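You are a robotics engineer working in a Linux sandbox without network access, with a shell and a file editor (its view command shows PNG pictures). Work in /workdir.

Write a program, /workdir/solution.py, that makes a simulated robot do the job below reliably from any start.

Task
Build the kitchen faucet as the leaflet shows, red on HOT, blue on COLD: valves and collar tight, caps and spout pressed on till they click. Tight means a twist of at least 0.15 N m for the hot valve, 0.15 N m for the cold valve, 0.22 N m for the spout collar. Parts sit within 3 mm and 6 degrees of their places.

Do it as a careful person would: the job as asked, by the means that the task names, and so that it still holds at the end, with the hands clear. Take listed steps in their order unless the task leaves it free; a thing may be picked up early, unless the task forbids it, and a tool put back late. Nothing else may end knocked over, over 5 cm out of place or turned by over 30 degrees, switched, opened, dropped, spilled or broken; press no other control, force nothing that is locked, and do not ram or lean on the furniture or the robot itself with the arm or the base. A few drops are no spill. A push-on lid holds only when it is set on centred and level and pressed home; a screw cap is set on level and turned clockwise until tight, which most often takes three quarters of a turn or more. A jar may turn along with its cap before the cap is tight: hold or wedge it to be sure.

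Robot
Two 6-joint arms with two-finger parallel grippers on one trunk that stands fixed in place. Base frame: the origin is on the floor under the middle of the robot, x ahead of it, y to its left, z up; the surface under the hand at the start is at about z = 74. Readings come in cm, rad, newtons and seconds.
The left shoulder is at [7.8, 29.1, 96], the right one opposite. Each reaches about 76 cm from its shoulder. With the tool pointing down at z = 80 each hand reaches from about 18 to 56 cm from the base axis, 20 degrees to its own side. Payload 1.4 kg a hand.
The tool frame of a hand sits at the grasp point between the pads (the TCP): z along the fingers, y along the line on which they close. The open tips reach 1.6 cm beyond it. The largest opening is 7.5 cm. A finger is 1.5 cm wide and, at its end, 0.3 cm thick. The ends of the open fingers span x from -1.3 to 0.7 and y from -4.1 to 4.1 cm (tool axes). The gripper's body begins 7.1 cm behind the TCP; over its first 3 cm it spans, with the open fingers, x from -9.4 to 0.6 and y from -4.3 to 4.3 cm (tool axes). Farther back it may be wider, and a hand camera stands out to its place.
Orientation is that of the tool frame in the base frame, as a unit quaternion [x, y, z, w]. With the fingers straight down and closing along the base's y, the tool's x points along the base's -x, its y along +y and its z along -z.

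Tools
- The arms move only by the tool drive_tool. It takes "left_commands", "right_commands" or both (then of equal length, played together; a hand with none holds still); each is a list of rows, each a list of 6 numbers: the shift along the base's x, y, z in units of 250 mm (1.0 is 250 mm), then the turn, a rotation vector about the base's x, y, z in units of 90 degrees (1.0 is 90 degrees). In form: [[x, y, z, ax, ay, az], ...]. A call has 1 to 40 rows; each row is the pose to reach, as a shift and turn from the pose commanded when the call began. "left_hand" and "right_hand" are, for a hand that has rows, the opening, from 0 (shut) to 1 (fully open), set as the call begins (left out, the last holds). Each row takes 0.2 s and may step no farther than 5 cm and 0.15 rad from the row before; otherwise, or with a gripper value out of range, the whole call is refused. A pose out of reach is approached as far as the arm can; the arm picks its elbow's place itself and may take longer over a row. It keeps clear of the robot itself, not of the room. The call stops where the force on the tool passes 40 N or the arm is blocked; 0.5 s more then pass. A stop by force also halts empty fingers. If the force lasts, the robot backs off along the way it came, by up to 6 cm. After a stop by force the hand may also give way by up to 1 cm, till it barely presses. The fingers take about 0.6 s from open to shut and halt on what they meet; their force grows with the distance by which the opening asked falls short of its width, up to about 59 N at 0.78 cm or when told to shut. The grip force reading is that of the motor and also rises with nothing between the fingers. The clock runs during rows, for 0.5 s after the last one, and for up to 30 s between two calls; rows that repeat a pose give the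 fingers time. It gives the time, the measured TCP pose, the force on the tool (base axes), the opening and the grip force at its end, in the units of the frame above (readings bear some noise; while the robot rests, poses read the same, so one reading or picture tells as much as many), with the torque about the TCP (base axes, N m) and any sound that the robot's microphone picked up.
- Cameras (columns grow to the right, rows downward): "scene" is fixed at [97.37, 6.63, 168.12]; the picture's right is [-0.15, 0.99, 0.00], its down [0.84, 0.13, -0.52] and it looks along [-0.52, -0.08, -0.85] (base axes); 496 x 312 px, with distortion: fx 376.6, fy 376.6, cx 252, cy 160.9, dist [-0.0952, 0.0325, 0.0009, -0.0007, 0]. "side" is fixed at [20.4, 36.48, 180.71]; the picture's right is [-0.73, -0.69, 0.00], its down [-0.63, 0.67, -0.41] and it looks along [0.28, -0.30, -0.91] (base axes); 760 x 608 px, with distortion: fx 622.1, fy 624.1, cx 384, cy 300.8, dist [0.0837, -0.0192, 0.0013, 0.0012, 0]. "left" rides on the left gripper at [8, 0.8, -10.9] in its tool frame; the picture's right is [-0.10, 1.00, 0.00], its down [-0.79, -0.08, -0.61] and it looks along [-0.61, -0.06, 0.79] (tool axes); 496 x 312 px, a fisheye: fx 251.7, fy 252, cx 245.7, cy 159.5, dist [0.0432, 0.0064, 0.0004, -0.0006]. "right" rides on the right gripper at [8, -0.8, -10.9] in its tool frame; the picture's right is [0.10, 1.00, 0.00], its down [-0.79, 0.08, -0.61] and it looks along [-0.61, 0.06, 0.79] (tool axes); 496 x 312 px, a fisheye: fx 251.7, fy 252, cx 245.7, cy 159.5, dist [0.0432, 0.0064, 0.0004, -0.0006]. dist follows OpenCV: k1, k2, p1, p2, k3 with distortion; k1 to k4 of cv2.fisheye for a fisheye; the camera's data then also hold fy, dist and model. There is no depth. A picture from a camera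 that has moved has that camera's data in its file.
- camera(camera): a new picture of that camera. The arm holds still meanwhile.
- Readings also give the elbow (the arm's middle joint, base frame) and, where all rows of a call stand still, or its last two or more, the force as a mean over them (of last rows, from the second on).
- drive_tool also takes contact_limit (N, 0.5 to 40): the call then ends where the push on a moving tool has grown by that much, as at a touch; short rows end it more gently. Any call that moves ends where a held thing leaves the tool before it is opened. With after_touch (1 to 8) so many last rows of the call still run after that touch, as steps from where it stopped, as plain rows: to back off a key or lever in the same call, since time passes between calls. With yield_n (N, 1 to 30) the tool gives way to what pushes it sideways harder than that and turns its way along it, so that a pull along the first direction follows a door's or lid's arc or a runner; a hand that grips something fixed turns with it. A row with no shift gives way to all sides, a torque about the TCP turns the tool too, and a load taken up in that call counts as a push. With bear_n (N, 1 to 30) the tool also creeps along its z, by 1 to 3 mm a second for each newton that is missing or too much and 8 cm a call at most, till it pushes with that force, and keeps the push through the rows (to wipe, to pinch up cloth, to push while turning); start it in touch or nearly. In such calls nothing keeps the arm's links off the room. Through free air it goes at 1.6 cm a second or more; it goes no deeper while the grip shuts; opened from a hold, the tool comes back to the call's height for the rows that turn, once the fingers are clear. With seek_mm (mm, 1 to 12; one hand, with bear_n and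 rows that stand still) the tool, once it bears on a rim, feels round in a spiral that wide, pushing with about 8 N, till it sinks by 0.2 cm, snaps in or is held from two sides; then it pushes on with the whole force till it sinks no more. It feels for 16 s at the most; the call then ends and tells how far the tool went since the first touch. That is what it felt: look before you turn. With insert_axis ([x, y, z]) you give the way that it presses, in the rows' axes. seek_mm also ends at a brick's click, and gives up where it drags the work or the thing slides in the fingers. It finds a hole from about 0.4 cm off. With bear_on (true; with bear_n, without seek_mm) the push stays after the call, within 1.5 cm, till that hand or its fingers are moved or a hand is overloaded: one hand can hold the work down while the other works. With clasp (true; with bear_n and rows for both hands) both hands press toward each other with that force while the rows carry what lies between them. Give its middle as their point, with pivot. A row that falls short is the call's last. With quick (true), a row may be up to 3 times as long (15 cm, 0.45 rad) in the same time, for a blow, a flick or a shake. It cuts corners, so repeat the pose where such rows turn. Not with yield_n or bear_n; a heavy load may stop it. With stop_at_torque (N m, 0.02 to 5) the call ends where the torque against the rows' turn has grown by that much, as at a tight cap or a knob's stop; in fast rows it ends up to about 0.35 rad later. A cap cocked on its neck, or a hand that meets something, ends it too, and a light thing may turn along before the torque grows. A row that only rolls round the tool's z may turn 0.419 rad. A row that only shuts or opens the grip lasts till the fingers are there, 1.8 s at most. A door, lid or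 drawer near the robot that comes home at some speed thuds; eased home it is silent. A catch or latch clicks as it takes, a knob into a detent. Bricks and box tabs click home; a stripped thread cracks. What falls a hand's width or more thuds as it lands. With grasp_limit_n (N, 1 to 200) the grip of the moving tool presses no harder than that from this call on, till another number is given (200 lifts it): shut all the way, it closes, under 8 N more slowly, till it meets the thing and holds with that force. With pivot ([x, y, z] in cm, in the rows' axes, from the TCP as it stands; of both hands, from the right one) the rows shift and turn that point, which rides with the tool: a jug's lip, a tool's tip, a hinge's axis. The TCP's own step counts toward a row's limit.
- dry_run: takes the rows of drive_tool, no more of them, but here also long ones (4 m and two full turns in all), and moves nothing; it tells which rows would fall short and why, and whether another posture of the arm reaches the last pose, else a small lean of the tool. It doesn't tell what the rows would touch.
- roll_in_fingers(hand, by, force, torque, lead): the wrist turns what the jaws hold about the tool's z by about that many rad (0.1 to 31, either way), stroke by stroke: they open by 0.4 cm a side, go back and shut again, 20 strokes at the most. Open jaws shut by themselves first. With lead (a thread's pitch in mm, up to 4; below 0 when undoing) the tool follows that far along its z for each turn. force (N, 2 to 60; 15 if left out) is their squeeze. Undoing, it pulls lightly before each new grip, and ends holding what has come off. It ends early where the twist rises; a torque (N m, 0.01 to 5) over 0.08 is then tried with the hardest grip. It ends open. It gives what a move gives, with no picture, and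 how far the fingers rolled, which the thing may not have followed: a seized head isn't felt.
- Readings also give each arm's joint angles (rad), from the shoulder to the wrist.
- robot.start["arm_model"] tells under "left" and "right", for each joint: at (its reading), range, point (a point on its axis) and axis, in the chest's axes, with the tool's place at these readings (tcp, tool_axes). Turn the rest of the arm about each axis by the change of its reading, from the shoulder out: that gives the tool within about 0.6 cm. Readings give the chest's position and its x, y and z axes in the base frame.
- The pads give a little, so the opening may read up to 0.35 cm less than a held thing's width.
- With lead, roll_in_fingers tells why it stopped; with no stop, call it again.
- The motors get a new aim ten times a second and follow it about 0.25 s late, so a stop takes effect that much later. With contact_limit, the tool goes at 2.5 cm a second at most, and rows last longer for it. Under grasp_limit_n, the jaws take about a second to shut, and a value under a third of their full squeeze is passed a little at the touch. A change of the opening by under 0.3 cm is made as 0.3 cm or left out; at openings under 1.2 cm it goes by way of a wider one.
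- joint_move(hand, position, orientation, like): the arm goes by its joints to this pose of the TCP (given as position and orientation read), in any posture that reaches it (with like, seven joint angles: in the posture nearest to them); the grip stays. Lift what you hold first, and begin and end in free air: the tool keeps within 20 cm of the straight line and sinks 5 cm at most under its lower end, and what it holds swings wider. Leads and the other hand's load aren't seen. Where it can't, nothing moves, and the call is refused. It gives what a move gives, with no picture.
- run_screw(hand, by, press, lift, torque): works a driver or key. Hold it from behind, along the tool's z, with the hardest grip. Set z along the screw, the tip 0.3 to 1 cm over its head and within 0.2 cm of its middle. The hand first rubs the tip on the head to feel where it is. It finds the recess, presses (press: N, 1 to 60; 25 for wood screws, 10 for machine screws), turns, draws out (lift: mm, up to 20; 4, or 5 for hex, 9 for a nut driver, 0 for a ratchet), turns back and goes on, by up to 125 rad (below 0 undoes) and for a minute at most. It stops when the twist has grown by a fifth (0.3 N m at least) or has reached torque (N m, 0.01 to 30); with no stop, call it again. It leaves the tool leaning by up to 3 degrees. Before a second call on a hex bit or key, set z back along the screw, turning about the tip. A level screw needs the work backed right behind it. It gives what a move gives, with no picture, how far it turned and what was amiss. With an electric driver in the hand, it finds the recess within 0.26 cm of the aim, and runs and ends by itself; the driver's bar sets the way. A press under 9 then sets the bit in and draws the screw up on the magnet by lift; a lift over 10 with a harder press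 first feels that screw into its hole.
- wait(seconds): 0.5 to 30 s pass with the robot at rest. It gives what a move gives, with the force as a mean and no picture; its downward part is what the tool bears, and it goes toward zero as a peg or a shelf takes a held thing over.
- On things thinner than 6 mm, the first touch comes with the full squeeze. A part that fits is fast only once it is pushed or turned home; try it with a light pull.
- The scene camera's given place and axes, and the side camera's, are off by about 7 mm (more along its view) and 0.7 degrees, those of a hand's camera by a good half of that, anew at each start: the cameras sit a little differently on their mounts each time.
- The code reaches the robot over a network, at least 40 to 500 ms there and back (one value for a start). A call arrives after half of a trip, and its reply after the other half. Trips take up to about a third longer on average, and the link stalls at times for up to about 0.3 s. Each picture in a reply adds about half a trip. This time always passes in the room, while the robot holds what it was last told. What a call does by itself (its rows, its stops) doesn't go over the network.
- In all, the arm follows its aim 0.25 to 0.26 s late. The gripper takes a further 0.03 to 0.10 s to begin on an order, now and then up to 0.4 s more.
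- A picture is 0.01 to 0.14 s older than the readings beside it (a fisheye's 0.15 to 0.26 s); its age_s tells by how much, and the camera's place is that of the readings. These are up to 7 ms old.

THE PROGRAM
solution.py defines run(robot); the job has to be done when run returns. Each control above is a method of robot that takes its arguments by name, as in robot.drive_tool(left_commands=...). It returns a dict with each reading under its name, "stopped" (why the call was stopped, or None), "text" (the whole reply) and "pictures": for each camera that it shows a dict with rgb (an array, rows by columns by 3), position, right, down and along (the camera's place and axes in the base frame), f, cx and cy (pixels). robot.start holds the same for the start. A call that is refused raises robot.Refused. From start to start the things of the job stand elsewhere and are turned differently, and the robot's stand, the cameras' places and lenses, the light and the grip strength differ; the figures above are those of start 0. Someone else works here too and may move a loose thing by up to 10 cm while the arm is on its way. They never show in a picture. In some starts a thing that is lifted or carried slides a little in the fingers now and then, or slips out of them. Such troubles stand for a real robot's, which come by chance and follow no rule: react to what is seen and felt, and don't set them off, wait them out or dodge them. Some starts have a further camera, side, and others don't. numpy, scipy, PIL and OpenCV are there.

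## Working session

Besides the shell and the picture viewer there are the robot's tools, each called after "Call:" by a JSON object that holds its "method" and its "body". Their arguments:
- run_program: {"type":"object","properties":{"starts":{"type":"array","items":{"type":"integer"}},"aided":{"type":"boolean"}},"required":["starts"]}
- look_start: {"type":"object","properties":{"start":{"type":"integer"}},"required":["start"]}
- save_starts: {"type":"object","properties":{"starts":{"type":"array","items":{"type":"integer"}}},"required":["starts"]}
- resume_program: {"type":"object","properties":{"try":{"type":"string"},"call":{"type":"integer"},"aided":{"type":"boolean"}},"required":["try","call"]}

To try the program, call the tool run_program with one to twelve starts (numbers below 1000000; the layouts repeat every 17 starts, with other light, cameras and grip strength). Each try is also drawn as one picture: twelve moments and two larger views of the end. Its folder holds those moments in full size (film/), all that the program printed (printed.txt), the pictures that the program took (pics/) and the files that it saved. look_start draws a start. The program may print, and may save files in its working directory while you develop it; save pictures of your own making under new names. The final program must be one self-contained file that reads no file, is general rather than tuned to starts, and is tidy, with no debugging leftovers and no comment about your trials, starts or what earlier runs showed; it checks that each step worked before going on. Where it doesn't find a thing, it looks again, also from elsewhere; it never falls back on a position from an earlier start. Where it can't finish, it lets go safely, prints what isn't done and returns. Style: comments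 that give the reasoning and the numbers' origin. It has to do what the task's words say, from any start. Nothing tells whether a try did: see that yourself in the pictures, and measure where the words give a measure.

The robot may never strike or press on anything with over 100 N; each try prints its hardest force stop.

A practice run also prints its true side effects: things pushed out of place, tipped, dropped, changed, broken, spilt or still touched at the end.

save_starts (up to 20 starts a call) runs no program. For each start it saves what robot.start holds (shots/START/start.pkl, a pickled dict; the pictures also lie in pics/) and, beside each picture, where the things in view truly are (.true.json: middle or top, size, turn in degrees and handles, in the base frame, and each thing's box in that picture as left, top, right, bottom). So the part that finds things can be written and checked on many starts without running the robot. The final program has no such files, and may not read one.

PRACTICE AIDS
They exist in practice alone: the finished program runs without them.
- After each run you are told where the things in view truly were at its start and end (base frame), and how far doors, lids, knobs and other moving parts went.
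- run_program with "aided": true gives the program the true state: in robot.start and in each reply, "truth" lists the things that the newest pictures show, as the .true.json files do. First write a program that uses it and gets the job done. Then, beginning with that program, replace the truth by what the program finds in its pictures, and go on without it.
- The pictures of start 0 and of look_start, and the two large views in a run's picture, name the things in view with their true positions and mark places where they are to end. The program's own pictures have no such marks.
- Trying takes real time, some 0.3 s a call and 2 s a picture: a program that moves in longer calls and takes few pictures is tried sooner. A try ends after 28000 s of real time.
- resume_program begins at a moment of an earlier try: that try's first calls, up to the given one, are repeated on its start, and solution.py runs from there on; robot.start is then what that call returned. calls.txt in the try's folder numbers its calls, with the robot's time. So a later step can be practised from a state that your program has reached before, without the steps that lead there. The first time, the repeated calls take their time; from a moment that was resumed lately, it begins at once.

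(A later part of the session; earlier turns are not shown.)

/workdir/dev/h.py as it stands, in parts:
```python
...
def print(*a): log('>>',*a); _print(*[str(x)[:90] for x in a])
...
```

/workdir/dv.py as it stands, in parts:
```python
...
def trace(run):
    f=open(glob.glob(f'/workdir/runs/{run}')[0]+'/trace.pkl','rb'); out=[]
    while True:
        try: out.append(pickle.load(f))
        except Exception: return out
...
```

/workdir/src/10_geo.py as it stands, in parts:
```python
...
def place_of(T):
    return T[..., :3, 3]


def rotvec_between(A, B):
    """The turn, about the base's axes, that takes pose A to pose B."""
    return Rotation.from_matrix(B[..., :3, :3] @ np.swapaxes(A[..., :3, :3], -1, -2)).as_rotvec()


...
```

```bash
cd /workdir && grep -n "collar\|shove" runs/035_start97/log.txt | cut -c1-260; sed -n '/STEP cold handle/,/STEP hot cap/p' runs/035_start97/log.txt | cut -c1-260
```

```text
2:[87 138s] loose [('collar', 1.79), ('shroud', 1.21), ('seal', 1.16), ('cold cap', 1.16), ('spout', 1.15), ('handle', 1.12), ('cold valve', 1.09), ('hot valve', 1.08), ('handle', 1.04), ('hot cap', 1.02), ('shroud', 0.99), ('washer', 0.96), ('washer', 0.88)]
168:[1235 1987s] STEP collar
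169:[1235 1987s]    next_move collar NONE
171:[1241 2002s]    next_move collar NONE
172:[1241 2002s]    shove collar most inf False pic 191 from [78.32 35.01 75.76] by [0. 0. 0.]
173:[1241 2002s]    shove collar most inf False pic 191 from [78.32 35.01 75.76] by [0. 0. 0.]
174:[1241 2002s]    shove collar most inf False pic 191 from [78.32 35.01 75.76] by [0. 0. 0.]
175:[1241 2002s] >> Setback: the collar is out of reach
176:[1241 2002s] STEP collar
177:[1241 2002s]    next_move collar NONE
179:[1247 2019s]    next_move collar NONE
180:[1247 2019s]    shove collar most inf False pic 193 from [78.57 34.78 75.79] by [0. 0. 0.]
181:[1247 2019s]    shove collar most inf False pic 193 from [78.57 34.78 75.79] by [0. 0. 0.]
182:[1247 2019s]    shove collar most inf False pic 193 from [78.57 34.78 75.79] by [0. 0. 0.]
183:[1247 2019s] >> Setback: the collar is out of reach
184:[1247 2019s] STEP collar
185:[1247 2019s]    next_move collar NONE
187:[1253 2035s]    next_move collar NONE
188:[1253 2035s]    shove collar most inf False pic 195 from [78.98 34.98 75.84] by [0. 0. 0.]
189:[1253 2035s]    shove collar most inf False pic 195 from [78.98 34.98 75.84] by [0. 0. 0.]
190:[1253 2035s]    shove collar most inf False pic 195 from [78.98 34.98 75.84] by [0. 0. 0.]
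191:[1253 2035s] >> Setback: the collar is out of reach
192:[1256 2046s]    search pic 196 for ['collar'] near [78.98 34.98 75.84] {'reach': np.float64(12.830194339616977)} found [] truth [('spout collar', [65.0, -13.9, 75.7], 90)]
193:[1256 2046s] STEP collar
195:[1329 2187s]    search pic 220 for ['collar'] near None {'away': 30.0} found [('collar', 1.05, [63.8, -15.2, 75.6])] truth [('spout collar', [65.0, -13.9, 75.7], 90)]
196:[1329 2187s]    next_move collar right grip 0 cost 2.5 risk 0.4 tilt 45>37 from [ 63.76 -15.21  75.63] rest (array([30.54, -6.23, 74.  ]), np.True_)
198:[1335 2206s]    next_move collar right grip 0 cost 2.7 risk 0.5 tilt 45>37 from [ 63.96 -15.28  75.68] rest (array([30.54, -6.23, 74.  ]), np.True_)
202:[1357 2252s]    next_move collar left grip 0 cost 0.1 risk 0.0 tilt 23>23 from [30.48 -6.22 76.4 ] rest None
204:[1364 2271s]    next_move collar left grip 0 cost 0.1 risk 0.0 tilt 23>23 from [30.34 -6.03 76.7 ] rest None
[628 1139s] STEP cold handle
[628 1139s]    next_move handle right grip 0 cost 0.7 risk 0.5 tilt 22>23 from [ 41.55 -10.28  74.95] rest None
[635 1155s]    inspect pic 98 1.13 0.43/246 0.43/240 moved [-0.03  0.05 -0.03] err [0.07 0.07 0.11] tilt 0/0 true [42.5, -9.3, 74.8] yaw 22.0
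[635 1155s]    next_move handle right grip 0 cost 0.7 risk 0.6 tilt 22>23 from [ 41.52 -10.23  74.91] rest None
[647 1174s]    take pic 99 0.42/246 0.44/238 0.44/270 width 5.89 force 51.1 hold [ 0.82 -0.    1.63]
[653 1185s]    measure pic 101 d 0.53 off [-0.08 -0.05] z 88.02 hold [ 0.56 -0.07  1.85] ['0.40/294 0.32/90', '0.39/287 0.29/98'] err [0.09 0.1  0.02] tilt 3/1 true [53.3, -5.3, 88.8] yaw -1.0
[658 1191s]    measure pic 103 d 0.29 off [-0.34 -0.05] z 86.28 hold [0.68 0.04 1.95] ['0.39/299 0.31/99'] err [ 0.15  0.11 -0.02] tilt 1/3 true [53.0, -5.3, 87.1] yaw -1.0
[663 1196s]    measure pic 105 d 0.12 off [ 0.01 -0.1 ] z 86.81 hold [0.71 0.03 1.86] ['0.39/299 0.26/100'] err [0.1  0.05 0.01] tilt 0/4 true [53.4, -5.3, 87.6] yaw -1.0
[679 1216s]    sink 3.94 4.0 86.84/-1 86.62/-2 86.29/-0 86.20/0 85.88/-0 85.50/-1 85.28/-0 85.13/-1 84.90/-0 84.94/-1 84.70/1 84.61/3 84.50/4 foot [  0.02 -10.03]
[693 1232s]    sink 4.22 4.0 87.12/-0 86.51/-1 86.71/-1 86.25/-1 86.16/-0 86.08/2 86.03/5 foot [  0.04 -10.25]
[711 1253s]    sink 3.80 4.0 86.70/0 86.45/0 86.26/-2 86.13/-2 85.88/-1 85.53/-1 85.44/0 85.16/-1 84.89/0 84.72/1 84.61/-2 84.59/3 foot [  0.04 -10.01]
[720 1263s]    measure pic 108 d 0.13 off [-0.01 -0.02] z 86.68 hold [ 0.72 -0.04  1.89] ['0.39/300 0.27/100 0.29/104', '0.39/301 0.28/103 0.31/105'] err [ 0.08  0.12 -0.02] tilt 1/4 true [53.4, -5.3, 87.5] yaw -2.0
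[728 1273s]    measure pic 111 d 0.20 off [-0.16 -0.09] z 86.71 hold [ 0.9  -0.1   1.85] ['0.36/303 0.29/106 0.32/122'] err [0.05 0.05 0.01] tilt 0/4 true [53.3, -5.3, 87.5] yaw -2.0
[733 1280s]    sink 3.81 4.0 86.71/-1 86.25/-0 86.26/-2 86.11/3 86.06/4 85.99/4 foot [ -0.22 -10.27]
[746 1295s]    sink 3.62 4.0 86.52/-1 86.59/-1 86.25/2 86.17/4 86.14/2 86.06/8 foot [ -0.17 -10.08]
[765 1318s]    sink 3.50 4.0 86.40/-1 86.55/-1 86.40/0 85.93/-0 85.71/-1 85.43/-1 85.27/-1 85.34/-1 85.09/-1 84.81/-1 84.76/3 84.67/5 foot [ -0.11 -10.07]
[774 1328s]    measure pic 114 d 0.30 off [-0.32 -0.07] z 86.83 hold [ 1.16 -0.18  1.79] ['0.37/306 0.30/125 0.24/122', '0.37/304 0.31/127 0.23/127'] err [-0.01  0.17  0.03] tilt 1/4 true [53.2, -5.4, 87.6] yaw -2.0
[782 1337s]    measure pic 117 d 0.09 off [ 0.02 -0.04] z 86.58 hold [ 1.12 -0.23  1.83] ['0.37/295 0.25/129 0.26/110'] err [0.13 0.11 0.08] tilt 1/4 true [53.4, -5.3, 87.3] yaw -2.0
[799 1359s]    sink 3.96 4.0 86.86/-1 86.49/-1 86.59/-1 .. 85.84/0 85.57/0 85.25/-0 85.02/-0 84.87/-1 84.92/-2 84.69/2 84.57/2 84.48/5 84.40/7 foot [ -0.31 -10.34]
[821 1385s]    sink 3.58 4.0 86.48/-1 86.59/-1 86.12/-0 .. 85.40/-1 85.29/0 85.28/-2 84.83/0 84.75/-0 84.61/1 84.47/3 84.39/5 84.33/1 84.26/7 foot [ -0.33 -10.17]
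[842 1411s]    sink 3.81 4.0 86.71/-0 86.72/-1 86.34/-0 .. 86.01/-2 85.98/-0 85.58/-2 85.27/-0 85.04/0 84.81/0 84.67/-0 84.54/0 84.41/-2 84.38/4 foot [ -0.19 -10.29]
[851 1421s]    measure pic 120 d 0.93 off [ 0.46 -0.06] z 86.38 hold [ 0.34 -0.08  2.09] ['0.14/313 0.21/121 0.30/121', '0.38/324 0.06/101 0.21/116'] err [1.38 0.48 0.18] tilt 2/4 true [52.6, -5.7, 87.0] yaw -2.0
[859 1432s]    measure pic 123 d 0.45 off [-0.71 -0.32] z 86.19 hold [ 0.71 -0.27  2.11] ['0.37/304 0.29/119 0.30/78'] err [ 0.21  0.02 -0.11] tilt 1/4 true [52.6, -5.5, 87.1] yaw -3.0
[867 1442s]    measure pic 126 d 0.41 off [-0.3  -0.13] z 86.85 hold [ 0.89 -0.44  1.85] ['0.39/301 0.27/86 0.25/126'] err [0.41 0.1  0.15] tilt 1/3 true [52.8, -5.4, 87.5] yaw -3.0
[875 1451s]    measure pic 129 d 0.09 off [-0.32 -0.16] z 86.28 hold [ 0.88 -0.48  1.91] ['0.36/295 0.23/123 0.22/112'] err [0.31 0.08 0.08] tilt 2/3 true [52.9, -5.4, 87.0] yaw -3.0
[884 1463s]    sink 3.90 4.0 86.80/-2 86.39/-0 86.52/-2 86.23/-1 86.12/0 86.04/7 foot [ -0.35 -10.17]
[895 1476s]    sink 3.81 4.0 86.71/-2 86.36/1 86.39/-0 86.26/2 86.17/5 86.09/2 86.37/10 foot [ 0.15 -9.79]
[902 1484s]    sink 3.72 4.0 86.62/-4 85.50/-8 86.53/-1 86.37/2 86.25/2 86.17/4 foot [ -0.1 -10.4]
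[905 1488s]    insert SETBACK the cold handle doesn't go in
[912 1496s]    measure pic 131 d 0.44 off [ 0.14 -0.01] z 88.26 hold [ 0.65 -0.17  1.83] ['0.41/299 0.27/82', '0.41/299 0.27/83'] err [-0.06  0.03  0.06] tilt 8/5 true [53.6, -5.2, 89.0] yaw -1.0
[917 1501s]    measure pic 133 d 0.41 off [0.17 0.14] z 87.34 hold [ 0.92 -0.15  1.77] ['0.42/310 0.25/90'] err [0.01 0.09 0.04] tilt 4/1 true [53.6, -5.1, 88.1] yaw -2.0
[922 1506s]    measure pic 135 d 0.33 off [-0.25 -0.26] z 87.15 hold [ 1.15 -0.34  1.71] ['0.40/308 0.25/102'] err [0.22 0.07 0.15] tilt 2/0 true [53.0, -5.5, 87.8] yaw -2.0
[927 1512s]    measure pic 137 d 0.45 off [-1.   -0.37] z 86.12 hold [ 1.56 -0.33  1.88] ['0.12/344 0.24/112'] err [0.2  0.26 0.02] tilt 1/1 true [52.3, -5.8, 86.9] yaw -2.0
[938 1525s]    sink 3.78 4.0 86.68/-1 86.36/-1 86.07/-1 85.99/6 85.84/3 85.82/9 foot [ -1.24 -10.84]
[960 1551s]    sink 3.70 4.0 86.60/-1 86.17/-1 85.61/-1 .. 84.84/-2 84.71/-2 84.36/0 84.21/-1 84.08/-1 83.77/-0 83.81/0 83.52/1 83.46/3 83.39/6 foot [ -1.97 -11.2 ]
[975 1572s]    check pic 141 False rating 0.35 0.13/237 0.14/240 off [ 0.01 -0.    0.01] err [ 2.39 16.44  8.61] tilt 1/180 true [51.1, -21.6, 75.8] yaw 35.0
[975 1572s] >> Setback: the cold handle doesn't sit well
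[994 1606s]    search pic 147 for ['handle'] near [50.57 -7.4  84.19] {'reach': np.float64(12.85131548587664)} found [('handle', 1.12, [49.8, -22.6, 75.8])] truth [('cross handle', [53.5, 15.2, 84.4], 0), ('cross handle', [51.1, -21.6, 75.8], 180)]
[994 1606s] STEP cold handle
[994 1606s]    next_move handle right grip 0 cost 0.9 risk 0.7 tilt 23>23 from [ 49.77 -22.63  75.85] rest None
[1001 1625s]    inspect pic 149 1.13 0.47/225 0.41/240 moved [-0.03 -0.03  0.04] err [-0.01  0.13  0.08] tilt 1/180 true [51.1, -21.6, 75.8] yaw 35.0
[1001 1625s]    next_move handle right grip 0 cost 0.9 risk 0.7 tilt 22>23 from [ 49.75 -22.66  75.88] rest None
[1009 1640s]    take pic 150 0.40/240 0.46/225 0.41/271 width 5.91 force 51.1 hold [ 0.48 -0.    1.75]
[1015 1653s]    measure pic 152 d 0.30 off [-0.16  0.07] z 87.93 hold [ 0.6  -0.1   1.86] ['0.39/298 0.28/91', '0.39/294 0.34/95'] err [ 0.11  0.02 -0.07] tilt 2/180 true [53.2, -5.1, 88.8] yaw 3.0
[1020 1659s]    measure pic 154 d 0.26 off [-0.23  0.17] z 86.68 hold [0.66 0.03 1.84] ['0.38/298 0.30/95'] err [ 0.05  0.03 -0.02] tilt 1/178 true [53.2, -5.0, 87.5] yaw 3.0
[1025 1664s]    measure pic 156 d 0.10 off [0.06 0.01] z 86.78 hold [ 0.63 -0.02  1.81] ['0.40/299 0.30/96'] err [ 0.05  0.06 -0.02] tilt 1/177 true [53.5, -5.2, 87.6] yaw 2.0
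[1042 1686s]    sink 3.88 4.0 86.78/-2 86.34/0 86.33/0 .. 84.83/-1 84.62/-0 84.44/1 84.29/-1 84.11/-3 84.11/-0 83.85/-0 83.68/0 83.62/4 83.60/7 foot [ -0.01 -10.13]
[1049 1692s]    check pic 158 True rating 0.95 0.41/264 0.28/136 off [0.03 0.03 0.04] err [-0.01  0.07  0.04] tilt 2/180 true [53.5, -5.2, 84.4] yaw 2.0
[1049 1692s] STEP hot cap
```

```bash
cd /workdir; python3 - <<'E'
from dv import *
T=trace('035_start98')
for t in T:
    if 271<=t['n']<=287: print(t['n'],t['ctx'],t['arm'],t['rows'],t['k'],t['ok'],'aim-read',place_of(t['aim'])-place_of(t['read']),'true',place_of(t['true']),'f',t['f'],'q',np.array(t['q']))
E
```

```text
272 screw right 16 {} True aim-read [-0.08 -0.01  0.15] true [ 25.08 -32.99 102.84] f [-0.4, 0.6, -0.3] q [-0.16 -0.25  0.    1.85  1.4   1.51 -0.19]
273 screw left 14 {} True aim-read [-0.23  0.18 -0.45] true [53.28  5.12 89.84] f [0.9, -0.7, 1.3] q [0.6  0.89 0.   0.92 0.99 2.15 1.  ]
274 screw left 1 {'opening': 4.4} True aim-read [-0.24  0.16 -0.41] true [53.29  5.14 89.8 ] f [0.7, -1.0, -0.6] q [0.6  0.89 0.   0.93 0.99 2.15 1.  ]
275 approach left 7 {'contact_limit': 8} True aim-read [-0.43  0.16 -0.72] true [53.48  5.14 83.1 ] f [-0.7, -0.7, 1.2] q [0.6  0.94 0.   1.11 0.75 2.15 1.01]
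276 approach left 1 {} True aim-read [-0.39  0.15 -0.54] true [53.86  4.99 83.64] f [1.7, -1.6, -0.6] q [0.61 0.94 0.   1.09 0.76 2.18 1.  ]
277 screw left 3 {} True aim-read [-0.46  0.33 -0.31] true [53.93  4.82 90.41] f [-1.0, 0.9, -1.2] q [0.61 0.92 0.   0.87 1.   2.18 1.  ]
278 screw left 2 {} True aim-read [-0.35  0.13 -0.33] true [53.4   5.17 89.72] f [2.1, -1.6, 0.1] q [0.61 0.9  0.   0.91 0.99 2.17 1.  ]
279 approach left 7 {'contact_limit': 8} True aim-read [-0.38 -0.   -0.75] true [53.43  5.3  83.14] f [-0.7, 0.2, 1.0] q [0.6  0.93 0.   1.13 0.74 2.17 1.  ]
280 approach left 1 {} True aim-read [-0.31  0.15 -0.56] true [53.73  5.15 83.7 ] f [0.6, -0.9, 0.4] q [0.61 0.93 0.   1.11 0.74 2.19 1.  ]
281 screw left 3 {} True aim-read [-0.35  0.2  -0.29] true [53.77  5.11 90.43] f [0.8, -1.0, -0.1] q [0.61 0.89 0.   0.91 0.98 2.19 1.  ]
282 screw left 2 {} True aim-read [-0.32  0.09 -0.46] true [53.37  5.21 89.85] f [3.1, -2.6, -0.5] q [0.61 0.89 0.   0.92 0.99 2.17 1.  ]
283 screw left 1 {} True aim-read [0.01 0.06 0.05] true [53.04  5.24 89.34] f [2.5, -2.8, 0.1] q [0.6  0.89 0.   0.95 0.97 2.14 1.02]
284 approach left 7 {'contact_limit': 8} True aim-read [-0.15  0.02 -0.39] true [53.2   5.28 82.77] f [0.0, -0.6, 0.1] q [0.6  0.93 0.   1.14 0.74 2.14 1.02]
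285 approach left 1 {} True aim-read [-0.19  0.01 -0.33] true [53.15  5.3  82.48] f [0.0, -0.7, 0.0] q [0.6  0.93 0.   1.15 0.73 2.14 1.02]
286 approach left 1 {} True aim-read [-0.22  0.04 -0.33] true [53.11  5.27 82.42] f [0.2, 0.1, 0.1] q [0.6  0.93 0.   1.15 0.72 2.14 1.02]
287 screw left 1 {'opening': 0.0} True aim-read [-0.15  0.13 -0.26] true [53.04  5.18 82.35] f [0.2, -0.3, 1.8] q [0.6  0.93 0.   1.15 0.72 2.14 1.02]
```

```bash
cd /workdir && cat src/20_arm.py; sed -n '/STEP cold shroud/,/STEP hot handle/p' runs/035_start91/log.txt | cut -c1-240 | head -70
```

```text
# ------------------------------------------------------------------ moving an arm

FULL_OPENING = 7.5
EMPTY = 0.12      # fingers that shut closer than this hold nothing
# Set-up errors of an arm, as one vector: joint zero offsets (degrees), sag of the joints
# under the arm's weight (degrees at full lever), shift (cm) and turn (degrees) of its camera.
OFFSETS, SAG, CAMERA_SHIFT, CAMERA_TURN = slice(0, 6), slice(6, 10), slice(10, 13), slice(13, 16)
ERROR_SPREAD = np.r_[[1.5] * 6, [0.4] * 4, 0.25, 0.25, 0.45, [0.4] * 3]


def joint_errors(q, errors):
    """True minus read joint angles."""
    upper = q[..., 1]
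    fore = upper + q[..., 2] - math.pi / 2
    hand = fore + q[..., 3] - math.pi / 2
    # Horizontal levers (cm) of the three links, weighted by the mass that each joint bears.
    r1, r2, r3 = UPPER_ARM * np.sin(upper), 24.5 * np.cos(fore) + 6 * np.sin(fore), -12 * np.sin(hand)
    load = np.stack([(r1 + 0.7 * r2 + 0.3 * r3) / 30, (r2 + 0.5 * r3) / 25, r3 / 12,
                     np.cos(q[..., 4]) * np.cos(hand)], -1)
    degrees = errors[OFFSETS] + np.zeros_like(q)
    degrees[..., 1:5] += errors[SAG] * load
    return np.radians(degrees)


class Setback(Exception):
    """Something didn't go as planned, and the step has to be taken up anew."""


def heard(reply, sound):
    return any("heard" in line and sound in line for line in reply["text"].splitlines())


class Rig:
    """Makes the robot's calls and keeps its latest readings."""

    def __init__(self, robot):
        self.robot, self.readings = robot, robot.start
        self.clicks = 0          # how often a part has been heard to click home
        self.pops = []           # where the moving hand was when one was heard to come loose
        self.berth = 0.0         # extra room (cm) between the arms, once the robot has found them too close

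    def call(self, name, **arguments):
        try:
            reply = getattr(self.robot, name)(**arguments)
        except self.robot.Refused as refusal:
            raise Setback(f"a call was refused: {refusal}") from refusal
        if "clock" in reply:
            self.readings = reply
        self.clicks += heard(reply, "snap") or heard(reply, "click")
        self.berth = min(self.berth + 1.0 * ("meet the other arm" in reply["text"]), 3.0)
        return reply


class Arm:
    """One arm. Its methods take and give true poses; the readings' errors are dealt with here."""

    def __init__(self, rig, name):
        self.rig, self.name, self.side = rig, name, SIDES[name]
        self.errors, self.fingertips = np.zeros(len(ERROR_SPREAD)), None
        self.aim = self.read_pose()          # the pose last commanded, as the robot reckons it
        self.opening = self.width
        self.held = self.grip = None         # the part in the hand, with its pose in the tool frame, and how it is held
        self.slipped = False                 # whether that part has been felt to leave it
        camera = rig.robot.start["pictures"][name]
        axes = np.array([camera["right"], camera["down"], camera["along"]], float).T
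        self.given_mount = inverse(self.aim) @ frame(camera["position"], Rotation.from_matrix(axes).as_rotvec())

    def reading(self, what):
        return self.rig.readings[f"{self.name}_{what}"]

    def read_pose(self):
        return frame(self.reading("position"), Rotation.from_quat(self.reading("orientation")).as_rotvec())

    def to_true(self, T):
        q = solve_joints(self.side, T)[0]
        return forward(self.side, q + joint_errors(q, self.errors))

    def to_read(self, T):
        q = solve_joints(self.side, T)[0]
        return forward(self.side, q - joint_errors(q, self.errors))

    @property
    def pose(self):
        return self.to_true(self.read_pose())

    @property
    def mount(self):
        """The camera's pose in the tool frame."""
        return self.given_mount @ frame(self.errors[CAMERA_SHIFT], np.radians(self.errors[CAMERA_TURN]))

    @property
    def width(self):
        return self.reading("gripper_width")

    def holding(self):
        """The held part, where it is in the room."""
        return Thing(self.held.shape, self.pose @ self.held.pose)

    def room(self, T):
        """How far (rad) poses are from the arm's limits; 10 cm of stretch count as one rad."""
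        q, stretch = solve_joints(self.side, T)
        q = q - joint_errors(q, self.errors)
        inside = np.minimum(q - JOINT_RANGE[:, 0], JOINT_RANGE[:, 1] - q).min(-1)
        return np.minimum(inside, stretch / 10)

    def rows(self, poses):
        steps = (place_of(poses) - place_of(self.aim)) / 25
        return np.c_[steps, rotvec_between(self.aim, poses) / (math.pi / 2)].tolist()

    def send(self, poses, opening=None, **how):
        """One drive_tool call through these read poses. Tells whether it got to the last."""
        how[f"{self.name}_commands"] = self.rows(poses)
        if opening is not None:
            self.opening = min(opening, FULL_OPENING)
            how[f"{self.name}_hand"] = self.opening / FULL_OPENING
        reply = self.rig.call("drive_tool", **how)
        if self.held is not None and "left the tool" in (reply["stopped"] or ""):
            self.slipped = True
        if heard(reply, "pop"):
            self.rig.pops.append(place_of(self.pose))
        # After a stop or a pose out of reach, the robot goes on from where it is.
        self.aim = self.read_pose() if reply["stopped"] or "out of reach" in reply["text"] else poses[-1]
        return not reply["stopped"] and distance(place_of(self.aim), place_of(poses[-1])) < 1.0

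    def drive(self, goals, step=3.0, turn=0.12, rest=0, **how):
        """Go through the true poses in straight lines, by step cm and turn rad a row at most."""
        poses, last = [], self.aim
        for goal in self.to_read(np.reshape(goals, (-1, 4, 4))):
            way, about = place_of(goal) - place_of(last), rotvec_between(last, goal)
            count = max(1, math.ceil(max(np.linalg.norm(way) / step, np.linalg.norm(about) / turn)))
            poses += [moved(last, way * k / count, about * k / count) for k in range(1, count + 1)]
            last = goal
        poses = np.array(poses + [last] * rest)
        while len(poses):
            # A row's turn is counted from the call's start, so keep that under half a turn.
            too_far = np.linalg.norm(rotvec_between(self.aim, poses[:40]), axis=1) > 2.8
            count = int(np.argmax(too_far)) if too_far.any() else 40
            if not self.send(poses[:count], **how):
                return False
            poses = poses[count:]
        return True

    def hold_still(self, rows, **how):
        return self.send(np.tile(self.aim, (rows, 1, 1)), **how)

    def nudge(self, way, about=(0.0, 0.0, 0.0), **how):
        """Move from the commanded pose, so that the joints' lag is kept as it is."""
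        return self.drive(moved(self.to_true(self.aim), way, about), **how)

    def settle(self, goal, within=0.06):
        """Take out the millimetres by which the sticking joints rest off their aim, sideways
        above all. Tells whether the hand is then at the goal, or something holds it off."""
        for _ in range(6):
            way, about = place_of(goal) - place_of(self.pose), rotvec_between(self.pose, goal)
            if np.linalg.norm(way * [1, 1, 0.4]) < within or distance(place_of(self.aim), place_of(self.read_pose())) > 0.9:
                break
            self.nudge(0.6 * way, 0.6 * about * (np.linalg.norm(about) > 0.015))
        return distance(place_of(self.pose), place_of(goal)) < 0.3
[562 1114s] STEP cold shroud
[562 1114s]    next_move shroud right grip 0 cost 0.5 risk 0.2 tilt 30>30 from [46.99 -4.72 76.68] rest None
[570 1130s]    inspect pic 92 1.12 0.52/165 0.46/175 moved [-0.02  0.3   0.01] err [0.12 0.1  0.09] tilt 0/0 true [46.4, -4.2, 76.6] yaw -47.0
[570 1130s]    next_move shroud right grip 0 cost 0.6 risk 0.0 tilt 37>37 from [46.97 -4.42 76.69] rest None
[577 1145s]    take pic 93 0.46/175 0.52/165 0.41/181 width 4.03 force 52.8 hold [1.34 0.   2.49]
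[585 1160s]    measure pic 95 d 0.31 off [-0.1   0.06] z 88.15 hold [1.45 0.12 2.68] ['0.35/197 0.31/70', '0.36/155 0.34/73'] err [-0.03  0.04  0.15] tilt 2/1 true [53.5, -5.1, 90.6] yaw -17.0
[590 1167s]    measure pic 97 d 0.28 off [-0.46 -0.17] z 82.35 hold [1.5  0.05 2.55] ['0.40/190 0.51/63'] err [0.07 0.06 0.14] tilt 4/0 true [53.1, -5.3, 84.8] yaw -17.0
[595 1173s]    measure pic 99 d 0.33 off [-0.52 -0.39] z 81.89 hold [ 1.64 -0.04  2.54] ['0.39/156 0.40/64'] err [ 0.16 -0.03  0.08] tilt 5/2 true [53.0, -5.4, 84.4] yaw -17.0
[600 1178s]    measure pic 101 d 0.32 off [-0.51 -0.51] z 82.03 hold [ 1.8  -0.13  2.36] ['0.34/154 0.43/64'] err [ 0.07 -0.18  0.13] tilt 2/5 true [53.0, -5.4, 84.5] yaw -17.0
[609 1191s]    sink 4.84 4.0 82.54/-1 82.49/-0 82.30/-1 82.19/-1 82.06/0 81.96/1 81.88/5 foot [ -0.01 -10.21]
[619 1204s]    sink 4.84 4.0 82.54/-1 82.55/-1 82.35/-0 82.11/-1 82.05/-1 81.97/2 81.93/5 foot [  0.31 -10.07]
[632 1220s]    sink 4.86 4.0 82.56/-3 82.39/-1 82.36/0 82.21/-1 82.02/-0 81.99/0 81.96/4 foot [ 0.15 -9.92]
[641 1231s]    measure pic 104 d 0.59 off [0.   0.33] z 82.19 hold [1.56 0.01 2.5 ] ['0.35/158 0.34/64 0.35/92', '0.35/160 0.53/61 0.41/93'] err [0.04 0.13 0.19] tilt 5/7 true [53.3, -5.1, 84.6] yaw -17.0
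[649 1243s]    measure pic 107 d 0.11 off [-0.23  0.04] z 82.54 hold [1.46 0.04 2.5 ] ['0.32/158 0.44/93 0.42/58'] err [0.01 0.1  0.14] tilt 1/2 true [53.3, -5.2, 85.0] yaw -17.0
[665 1266s]    sink 4.84 4.0 82.54/-0 82.25/-1 81.98/-0 .. 81.15/-1 80.94/1 80.71/0 80.49/-2 80.24/-1 80.04/-0 79.88/-0 79.63/-2 79.53/2 79.46/3 foot [  0.01 -10.1 ]
[685 1293s]    sink 4.82 4.0 82.52/-1 82.48/-2 82.46/-0 .. 81.78/-1 81.60/0 81.37/-2 81.21/-1 80.99/-1 80.72/-1 80.63/-0 80.50/-0 80.37/3 80.32/6 foot [  0.22 -10.21]
[707 1322s]    sink 4.92 4.0 82.62/-2 82.34/-1 82.21/-1 .. 81.76/-1 81.54/-0 81.34/-0 81.13/-0 80.89/-1 80.75/-0 80.60/-0 80.35/2 80.32/4 80.24/7 foot [  0.07 -10.02]
[716 1335s]    measure pic 110 d 0.18 off [-0.23 -0.09] z 81.96 hold [ 1.58 -0.04  2.56] ['0.32/166 0.42/61 0.43/87', '0.35/165 0.43/60 0.46/88'] err [0.02 0.05 0.16] tilt 2/2 true [53.3, -5.2, 84.4] yaw -18.0
[724 1348s]    measure pic 113 d 0.16 off [-0.39 -0.27] z 82.14 hold [ 1.61 -0.03  2.54] ['0.37/154 0.40/90 0.43/59'] err [ 0.11 -0.01  0.13] tilt 3/2 true [53.1, -5.3, 84.6] yaw -17.0
[741 1370s]    sink 4.76 4.0 82.46/-1 82.42/-1 82.37/-2 82.13/-0 81.82/-1 81.65/-1 81.61/-1 81.41/-1 81.20/-0 81.14/-0 81.02/2 80.98/4 foot [  0.18 -10.08]
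[756 1390s]    sink 4.72 4.0 82.42/-3 82.48/-1 82.31/0 82.18/-1 81.94/-0 81.62/-1 81.53/-1 81.36/-2 81.19/-0 81.07/0 80.98/3 80.97/6 foot [  0.22 -10.14]
[774 1414s]    sink 4.82 4.0 82.52/-1 82.40/-1 82.05/-0 81.87/0 81.78/-1 81.56/-0 81.27/0 81.20/-1 81.01/-0 80.96/2 80.85/6 foot [  0.23 -10.15]
[783 1426s]    measure pic 116 d 0.28 off [-0.26 -0.22] z 82.26 hold [ 1.77 -0.11  2.39] ['0.32/168 0.36/59 0.37/92', '0.34/160 0.41/59 0.40/90'] err [-0.02  0.    0.06] tilt 2/4 true [53.3, -5.3, 84.8] yaw -17.0
[791 1439s]    measure pic 119 d 0.19 off [-0.44 -0.34] z 82.23 hold [ 1.84 -0.06  2.35] ['0.36/151 0.37/92 0.33/58'] err [ 0.05 -0.09  0.02] tilt 3/4 true [53.1, -5.3, 84.8] yaw -17.0
[806 1460s]    sink 4.79 4.0 82.49/-1 82.46/-0 82.44/-0 82.33/-1 82.12/-0 81.90/1 81.82/3 81.46/0 81.25/-0 81.15/0 81.07/3 80.99/9 foot [ -0.05 -10.13]
[820 1477s]    sink 4.84 4.0 82.54/-1 82.45/-1 82.20/-1 82.09/-1 81.96/1 81.93/1 81.91/8 foot [ 0.19 -9.78]
[830 1490s]    sink 4.90 4.0 82.60/-2 82.38/-1 82.30/-1 82.07/-2 81.99/-1 81.90/2 81.81/7 foot [-0.15 -9.87]
[833 1495s]    insert SETBACK the cold shroud doesn't go in
[839 1501s]    measure pic 121 d 0.84 off [-0.28  0.03] z 88.04 hold [1.77 0.11 2.99] ['0.37/155 0.25/78', '0.37/153 0.44/78'] err [ 0.04  0.12 -0.38] tilt 6/2 true [53.3, -5.0, 91.0] yaw -16.0
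[844 1508s]    measure pic 123 d 0.65 off [-0.57 -0.29] z 83.12 hold [1.6  0.24 2.46] ['0.33/161 0.39/71'] err [0.03 0.21 0.12] tilt 2/3 true [53.0, -5.6, 85.6] yaw -16.0
[849 1514s]    measure pic 125 d 0.24 off [-0.46 -0.29] z 82.69 hold [1.63 0.13 2.29] ['0.33/162 0.46/64'] err [-0.1   0.18  0.19] tilt 1/4 true [53.2, -5.6, 85.1] yaw -16.0
[860 1529s]    sink 4.71 4.0 82.41/-1 82.40/-1 82.30/-0 82.12/0 82.08/6 82.06/8 foot [  0.23 -10.  ]
[876 1549s]    sink 4.81 4.0 82.51/-2 82.49/-2 82.41/-2 82.27/-1 82.06/-0 81.94/-0 81.72/-1 81.46/-0 81.37/0 81.28/2 81.16/4 81.10/7 foot [-0.04 -9.98]
[892 1570s]    sink 4.79 4.0 82.49/-2 82.48/-2 82.39/0 82.02/-1 81.78/-1 81.74/1 81.63/-0 81.34/-1 81.16/0 81.14/1 81.09/8 foot [  0.02 -10.03]
[901 1581s]    measure pic 128 d 0.37 off [-0.18 -0.06] z 82.17 hold [ 1.68 -0.09  2.46] ['0.33/163 0.51/65 0.41/92', '0.36/153 0.52/61 0.43/92'] err [0.06 0.   0.07] tilt 1/4 true [53.2, -5.2, 84.7] yaw -16.0
[909 1592s]    measure pic 131 d 0.17 off [-0.15 -0.03] z 82.66 hold [ 1.53 -0.06  2.43] ['0.37/195 0.40/94 0.45/61'] err [0.05 0.06 0.16] tilt 1/3 true [53.3, -5.2, 85.1] yaw -16.0
[924 1613s]    sink 4.80 4.0 82.50/-1 82.31/-1 82.07/-1 .. 81.63/-0 81.54/-1 81.37/0 81.23/-0 81.03/0 80.79/-0 80.62/0 80.41/0 80.37/2 80.32/8 foot [ 0.16 -9.98]
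[943 1638s]    sink 4.96 4.0 82.66/-2 82.42/-0 82.25/0 81.92/-0 81.83/-1 81.69/-0 81.50/-0 81.38/-1 81.22/-0 81.13/2 81.08/3 80.98/5 foot [  0.24 -10.16]
[964 1665s]    sink 4.81 4.0 82.51/-1 82.21/-1 81.99/-1 .. 81.65/-1 81.39/-1 81.23/-1 81.12/-1 80.97/0 80.67/-1 80.55/-0 80.40/2 80.35/6 80.31/9 foot [ 0.13 -9.92]
[973 1678s]    measure pic 134 d 0.22 off [-0.15 -0.11] z 82.30 hold [ 1.62 -0.14  2.5 ] ['0.30/164 0.42/60 0.44/90', '0.33/164 0.44/60 0.44/91'] err [ 0.08 -0.    0.1 ] tilt 2/3 true [53.2, -5.2, 84.8] yaw -16.0
[981 1690s]    measure pic 137 d 0.24 off [-0.1   0.06] z 82.87 hold [1.46 0.04 2.51] ['0.31/154 0.41/93 0.42/60'] err [0.1  0.07 0.17] tilt 1/2 true [53.3, -5.1, 85.3] yaw -16.0
[1001 1717s]    sink 4.84 4.0 82.54/-0 82.48/-1 82.29/-1 .. 81.40/0 81.29/-1 81.16/1 80.89/-0 80.79/-1 80.59/-1 80.44/-0 80.32/3 80.23/6 80.22/10 foot [  0.16 -10.02]
[1023 1746s]    sink 4.83 4.0 82.53/-0 82.27/-2 82.18/-1 .. 81.56/0 81.28/-1 81.14/-1 80.95/-1 80.81/-1 80.59/-0 80.47/-1 80.29/4 80.21/6 80.18/9 foot [  0.17 -10.13]
[1041 1769s]    sink 4.75 4.0 82.45/-2 82.27/-0 82.13/-1 82.03/-1 81.90/-1 81.61/0 81.44/-1 81.31/0 81.19/0 81.08/5 81.05/6 foot [  0.33 -10.09]
[1050 1781s]    measure pic 140 d 0.15 off [-0.09 -0.07] z 82.52 hold [ 1.55 -0.01  2.48] ['0.32/160 0.40/60 0.40/93', '0.33/153 0.40/61 0.41/92'] err [0.04 0.12 0.22] tilt 1/1 true [53.4, -5.3, 84.9] yaw -15.0
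[1058 1793s]    measure pic 143 d 0.08 off [-0.36 -0.17] z 82.57 hold [ 1.6  -0.07  2.48] ['0.29/156 0.45/92 0.44/61'] err [0.05 0.14 0.17] tilt 1/2 true [53.1, -5.4, 85.0] yaw -15.0
[1076 1817s]    sink 4.82 4.0 82.52/-1 82.41/-1 82.22/-1 .. 81.85/0 81.69/-1 81.47/-0 81.17/-0 81.05/1 80.77/-0 80.54/-1 80.37/-1 80.29/3 80.22/8 foot [ 0.12 -9.86]
[1097 1845s]    sink 4.85 4.0 82.55/-2 82.52/-1 82.44/-1 .. 81.37/-1 81.26/0 81.19/-0 81.07/1 80.97/1 80.67/0 80.50/0 80.32/1 80.28/4 80.23/6 foot [ 0.16 -9.98]
[1115 1869s]    sink 4.79 4.0 82.49/-2 82.54/-1 82.42/-1 .. 81.72/-1 81.54/-1 81.37/-1 81.20/-0 81.10/1 80.90/0 80.74/0 80.46/-1 80.37/0 80.27/3 foot [  0.28 -10.23]
[1118 1875s]    insert SETBACK the cold shroud doesn't go in
[1118 1875s] >> Setback: the cold shroud doesn't go in
[1130 1896s]    sink 2.00 3.0 74.94/-1 74.68/-0 74.45/-0 74.37/1 74.19/-1 74.11/2 74.08/4 foot [-11.13  -5.89]
[1134 1902s]    set_down ok
[1134 1902s]    lay_aside ok
[1164 1947s]    search pic 151 for ['shroud'] near [42.77 -1.12 76.68] {'reach': np.float64(13.238826948140325)} found [('shroud', 1.09, [43.5, -1.3, 76.7])] truth [('valve shroud', [53.5, 15.2, 81.0], 0), ('valve shroud', [42.9, -1.2, 76.6
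[1164 1947s] STEP cold shroud
[1164 1947s]    next_move shroud right grip 0 cost 0.2 risk 0.0 tilt 23>23 from [43.46 -1.33 76.7 ] rest None
[1171 1968s]    inspect pic 153 1.11 0.46/165 0.50/178 moved [ 0.   -0.03  0.03] err [0.09 0.13 0.13] tilt 0/0 true [42.9, -1.2, 76.6] yaw -20.0
[1171 1968s]    next_move shroud right grip 0 cost 0.2 risk 0.0 tilt 23>23 from [43.46 -1.37 76.73] rest None
[1180 1986s]    take pic 154 0.50/180 0.47/165 0.44/186 width 4.06 force 52.4 hold [1.01 0.   2.82]
[1186 1998s]    measure pic 156 d 0.44 off [-0.38  0.15] z 88.28 hold [0.98 0.23 3.14] ['0.33/201 0.33/65', '0.30/190 0.43/70'] err [-0.    0.12  0.08] tilt 1/1 true [53.1, -5.1, 90.8] yaw -19.0
[1191 2005s]    measure pic 158 d 0.23 off [-0.39 -0.21] z 82.89 hold [0.97 0.16 2.95] ['0.41/213 0.56/61'] err [0.01 0.04 0.19] tilt 0/1 true [53.1, -5.4, 85.3] yaw -19.0
[1216 2039s]    sink 4.85 4.0 82.55/-1 82.38/-1 82.14/-1 .. 79.98/-1 79.83/-1 79.51/-1 79.35/-1 79.04/-2 78.99/-1 78.76/-1 78.52/1 78.50/3 78.46/7 foot [  0.07 -10.11]
[1223 2047s]    check pic 160 True rating 0.77 0.33/179 0.35/118 off [-0.04 -0.06  0.16] err [ 0.02 -0.01  0.16] tilt 1/0 true [53.5, -5.2, 81.0] yaw -19.0
[1223 2047s] STEP hot handle
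```

```bash
cd /workdir && python3 - <<'E'
from dv import *
T=trace('035_start97')
for t in T:
    if t['arm']=='right' and 648<=t['n']<=962 and (t['ctx']!='insert' or t['rows']>2 or t['n']%6==0): print(t['n'],t['ctx'],t['rows'],t['k'] or '',t['ok'],'aim-read',place_of(t['aim'])-place_of(t['read']),np.degrees(rotvec_between(t['read'],t['aim'])).round(1),'true',place_of(t['true']),'f',t['f'])
E
```

```text
648 insert 19  True aim-read [ 0.03 -0.02  0.03] [-0.1 -0.3 -0.2] true [52.27 -6.39 89.93] f [-2.8, -1.4, -1.1]
654 insert 3  True aim-read [0.18 0.12 0.3 ] [ 0.6 -0.7 -0.1] true [52.26 -6.47 88.45] f [2.3, 2.5, 0.5]
666 insert 1  True aim-read [-0.01  0.11  0.07] [-0.   0.2 -0.2] true [52.63 -6.52 88.82] f [-2.9, -2.0, -1.8]
672 insert 2  True aim-read [-0.09 -0.02  0.36] [-0.1 -0.3  0.1] true [52.79 -6.34 87.48] f [3.6, 1.7, -1.0]
678 insert 2  True aim-read [-0.11 -0.11  0.01] [-0.3  0.1  0.1] true [52.7  -6.31 86.59] f [2.2, 1.3, 3.1]
681 insert 5  True aim-read [-0.02 -0.04 -0.01] [-0.  -0.1 -0.1] true [52.67 -6.31 88.91] f [-3.7, -2.1, -0.9]
684 insert 1  True aim-read [-0.03  0.01  0.05] [ 0.1 -0.4  0.4] true [52.9  -6.53 88.97] f [-3.0, -1.8, -1.1]
690 insert 2  True aim-read [0.09 0.1  0.3 ] [ 0.  -0.3  0.5] true [52.7  -6.61 88.24] f [-2.1, -1.8, -1.3]
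696 insert 1  True aim-read [-0.03  0.01  0.08] [-0.3  0.1 -0. ] true [52.73 -6.48 88.8 ] f [-3.1, -1.9, -1.8]
702 insert 2  True aim-read [0.12 0.06 0.16] [-0.1 -0.3  0.1] true [52.72 -6.39 88.24] f [-2.5, -1.9, -1.8]
708 insert 2  True aim-read [ 0.   -0.04  0.29] [-0.4 -0.3  0.1] true [52.74 -6.32 86.88] f [2.4, 2.9, 0.1]
713 insert 5  True aim-read [0.03 0.1  0.18] [-0.4 -0.  -0.1] true [52.66 -6.45 88.69] f [-2.9, -0.8, -1.9]
732 insert 2  True aim-read [ 0.14  0.14 -0.09] [-0.4 -0.5  0.5] true [52.7  -6.47 88.08] f [-0.7, 0.4, 4.0]
738 insert 1  True aim-read [0.16 0.18 0.37] [ 0.1 -0.9  0.1] true [52.41 -6.41 88.45] f [1.6, 1.8, -0.9]
744 insert 2  True aim-read [ 0.1  -0.    0.13] [-0.3 -0.6  0.2] true [52.73 -6.21 88.2 ] f [1.8, 0.9, 3.8]
750 insert 1  True aim-read [0.18 0.06 0.28] [-0.3 -0.7  0.3] true [52.8  -6.17 88.9 ] f [2.2, 1.1, 0.0]
756 insert 2  True aim-read [-0.05 -0.05  0.08] [-0.7 -0.2  0.4] true [53.09 -6.1  88.43] f [0.8, 0.6, 0.3]
762 insert 2  True aim-read [ 0.02 -0.04  0.17] [-0.4 -0.4  0.3] true [52.82 -6.21 87.11] f [1.6, 1.3, -1.0]
767 insert 5  True aim-read [-0.03  0.09  0.28] [-0.1 -0.3  0.1] true [52.78 -6.38 88.69] f [-2.3, -1.8, -0.9]
786 insert 2  True aim-read [0.3  0.06 0.5 ] [-0.1 -1.5  0.5] true [52.91 -6.42 88.56] f [2.5, 0.7, -1.2]
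792 insert 2  True aim-read [ 0.26 -0.07  0.48] [-0.5 -1.1  0.4] true [52.9  -6.39 87.32] f [3.0, 1.3, -0.4]
798 insert 2  True aim-read [ 0.24 -0.09  0.01] [-0.7 -0.5  0.4] true [52.8  -6.43 86.55] f [2.1, 1.9, 4.9]
801 insert 5  True aim-read [0.09 0.06 0.12] [-0.3 -0.   0.1] true [52.68 -6.51 88.83] f [-3.8, -2.6, -2.3]
804 insert 1  True aim-read [0.25 0.07 0.31] [-0.4 -0.9 -0.1] true [52.7  -6.12 88.59] f [4.0, 1.4, -0.8]
810 insert 2  True aim-read [ 0.04 -0.03  0.18] [-0.8 -0.3  0.2] true [53.28 -5.97 88.22] f [-2.6, -2.2, -1.7]
816 insert 2  True aim-read [0.17 0.02 0.38] [-0.2 -0.9  0. ] true [52.93 -6.1  86.81] f [3.3, 1.6, -0.5]
822 insert 1  True aim-read [-0.04  0.08  0.03] [-0.2  0.   0.2] true [52.83 -6.33 86.28] f [-3.0, -1.8, 0.7]
823 insert 6  True aim-read [-0.64 -0.2   0.08] [-0.8  1.   0.1] true [53.41 -6.07 88.87] f [-2.7, -1.5, 0.3]
828 insert 1  True aim-read [0.22 0.05 0.45] [-0.1 -0.9  0.5] true [53.29 -6.24 88.84] f [2.3, 1.7, -0.6]
834 insert 2  True aim-read [ 0.37 -0.01  0.22] [-0.4 -0.8  0.4] true [53.23 -6.29 88.05] f [-0.2, -0.1, -0.2]
840 insert 2  True aim-read [0.5  0.01 0.45] [-0.2 -1.4  0.5] true [52.98 -6.36 86.61] f [2.8, 2.0, 0.3]
844 insert 6  True aim-read [-1.31 -0.65 -0.74] [-2.2  3.4  0.2] true [54.24 -5.77 89.66] f [0.4, 1.4, 5.4]
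852 insert 3  True aim-read [0.44 0.23 0.41] [ 0.  -1.6 -0.3] true [51.83 -6.55 88.53] f [3.2, 1.2, -0.1]
876 insert 1  True aim-read [0.19 0.07 0.39] [-0.6 -0.9  0.3] true [52.67 -5.93 88.75] f [-2.9, -1.3, -1.2]
882 insert 2  True aim-read [0.15 0.05 0.26] [-0.6 -0.6  0.2] true [52.58 -5.93 88.31] f [-3.0, -1.6, -1.3]
888 insert 1  True aim-read [-0.02  0.07  0.22] [-0.5 -0.2 -0. ] true [52.72 -5.75 88.83] f [-2.0, -1.9, -1.3]
894 insert 2  True aim-read [ 0.2   0.17 -0.12] [-0.5 -0.2 -0.1] true [52.71 -5.76 88.17] f [-2.8, -1.3, 2.5]
897 insert 3  True aim-read [0.36 0.32 0.89] [ 0.5 -1.4  0.2] true [52.46 -6.01 88.69] f [-10.0, -6.1, -4.3]
900 insert 2  True aim-read [0.25 0.29 0.48] [ 0.2 -1.1  0.4] true [52.75 -6.2  88.44] f [1.1, 0.9, 2.5]
905 insert 3  True aim-read [-0.15  0.06  1.12] [-0.  -0.6  0.2] true [52.32 -6.6  89.94] f [-9.9, -5.8, -5.4]
906 insert 3  True aim-read [0.56 0.21 0.84] [ 0.3 -2.4  0.4] true [51.73 -6.61 89.18] f [3.2, 1.8, -0.9]
913 insert 4  True aim-read [-0.25 -0.   -0.39] [-0.2  1.3 -0.3] true [52.91 -6.26 89.08] f [-2.1, -2.1, -0.4]
918 insert 2  True aim-read [-0.74 -0.33 -0.78] [-0.7  3.1  0.2] true [53.15 -6.29 89.19] f [-1.6, -1.3, -0.2]
930 insert 1  True aim-read [-0.15  0.01  0.04] [-0.1  0.8  0.2] true [52.29 -6.84 88.31] f [-3.6, -0.9, -2.1]
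936 insert 2  True aim-read [-0.26 -0.05 -0.79] [-0.5  1.6  0.2] true [52.5  -6.73 88.19] f [0.9, 0.7, 6.0]
940 insert 3  True aim-read [-0.58 -0.26 -0.59] [-1.1  2.2  0. ] true [52.91 -6.57 89.58] f [-2.4, -0.7, 0.6]
942 insert 1  True aim-read [-0.28 -0.06 -0.19] [-0.5  1.2 -0.1] true [52.25 -6.87 88.35] f [2.1, 1.7, 0.3]
948 insert 2  True aim-read [-0.26 -0.17 -0.43] [-0.5  1.2 -0.1] true [52.36 -6.73 87.79] f [0.0, 1.2, -0.8]
954 insert 2  True aim-read [ 0.1   0.04 -0.2 ] [-0.   0.3 -0.1] true [51.88 -7.   86.37] f [2.4, 1.9, -0.7]
960 insert 2  True aim-read [ 0.16  0.09 -0.59] [-0.   0.4 -0.2] true [51.7  -7.1  85.54] f [0.8, -0.4, 5.7]
961  1  True aim-read [ 0.    0.01 -0.18] [-0.2  0.2  0.1] true [51.68 -7.12 85.7 ] f [2.5, 0.4, -0.6]
962  2 {'opening': 7.5} True aim-read [-0.29 -0.12 -0.36] [-0.6  1.1  0.1] true [51.97 -6.99 85.85] f [2.5, 1.3, -0.6]
```

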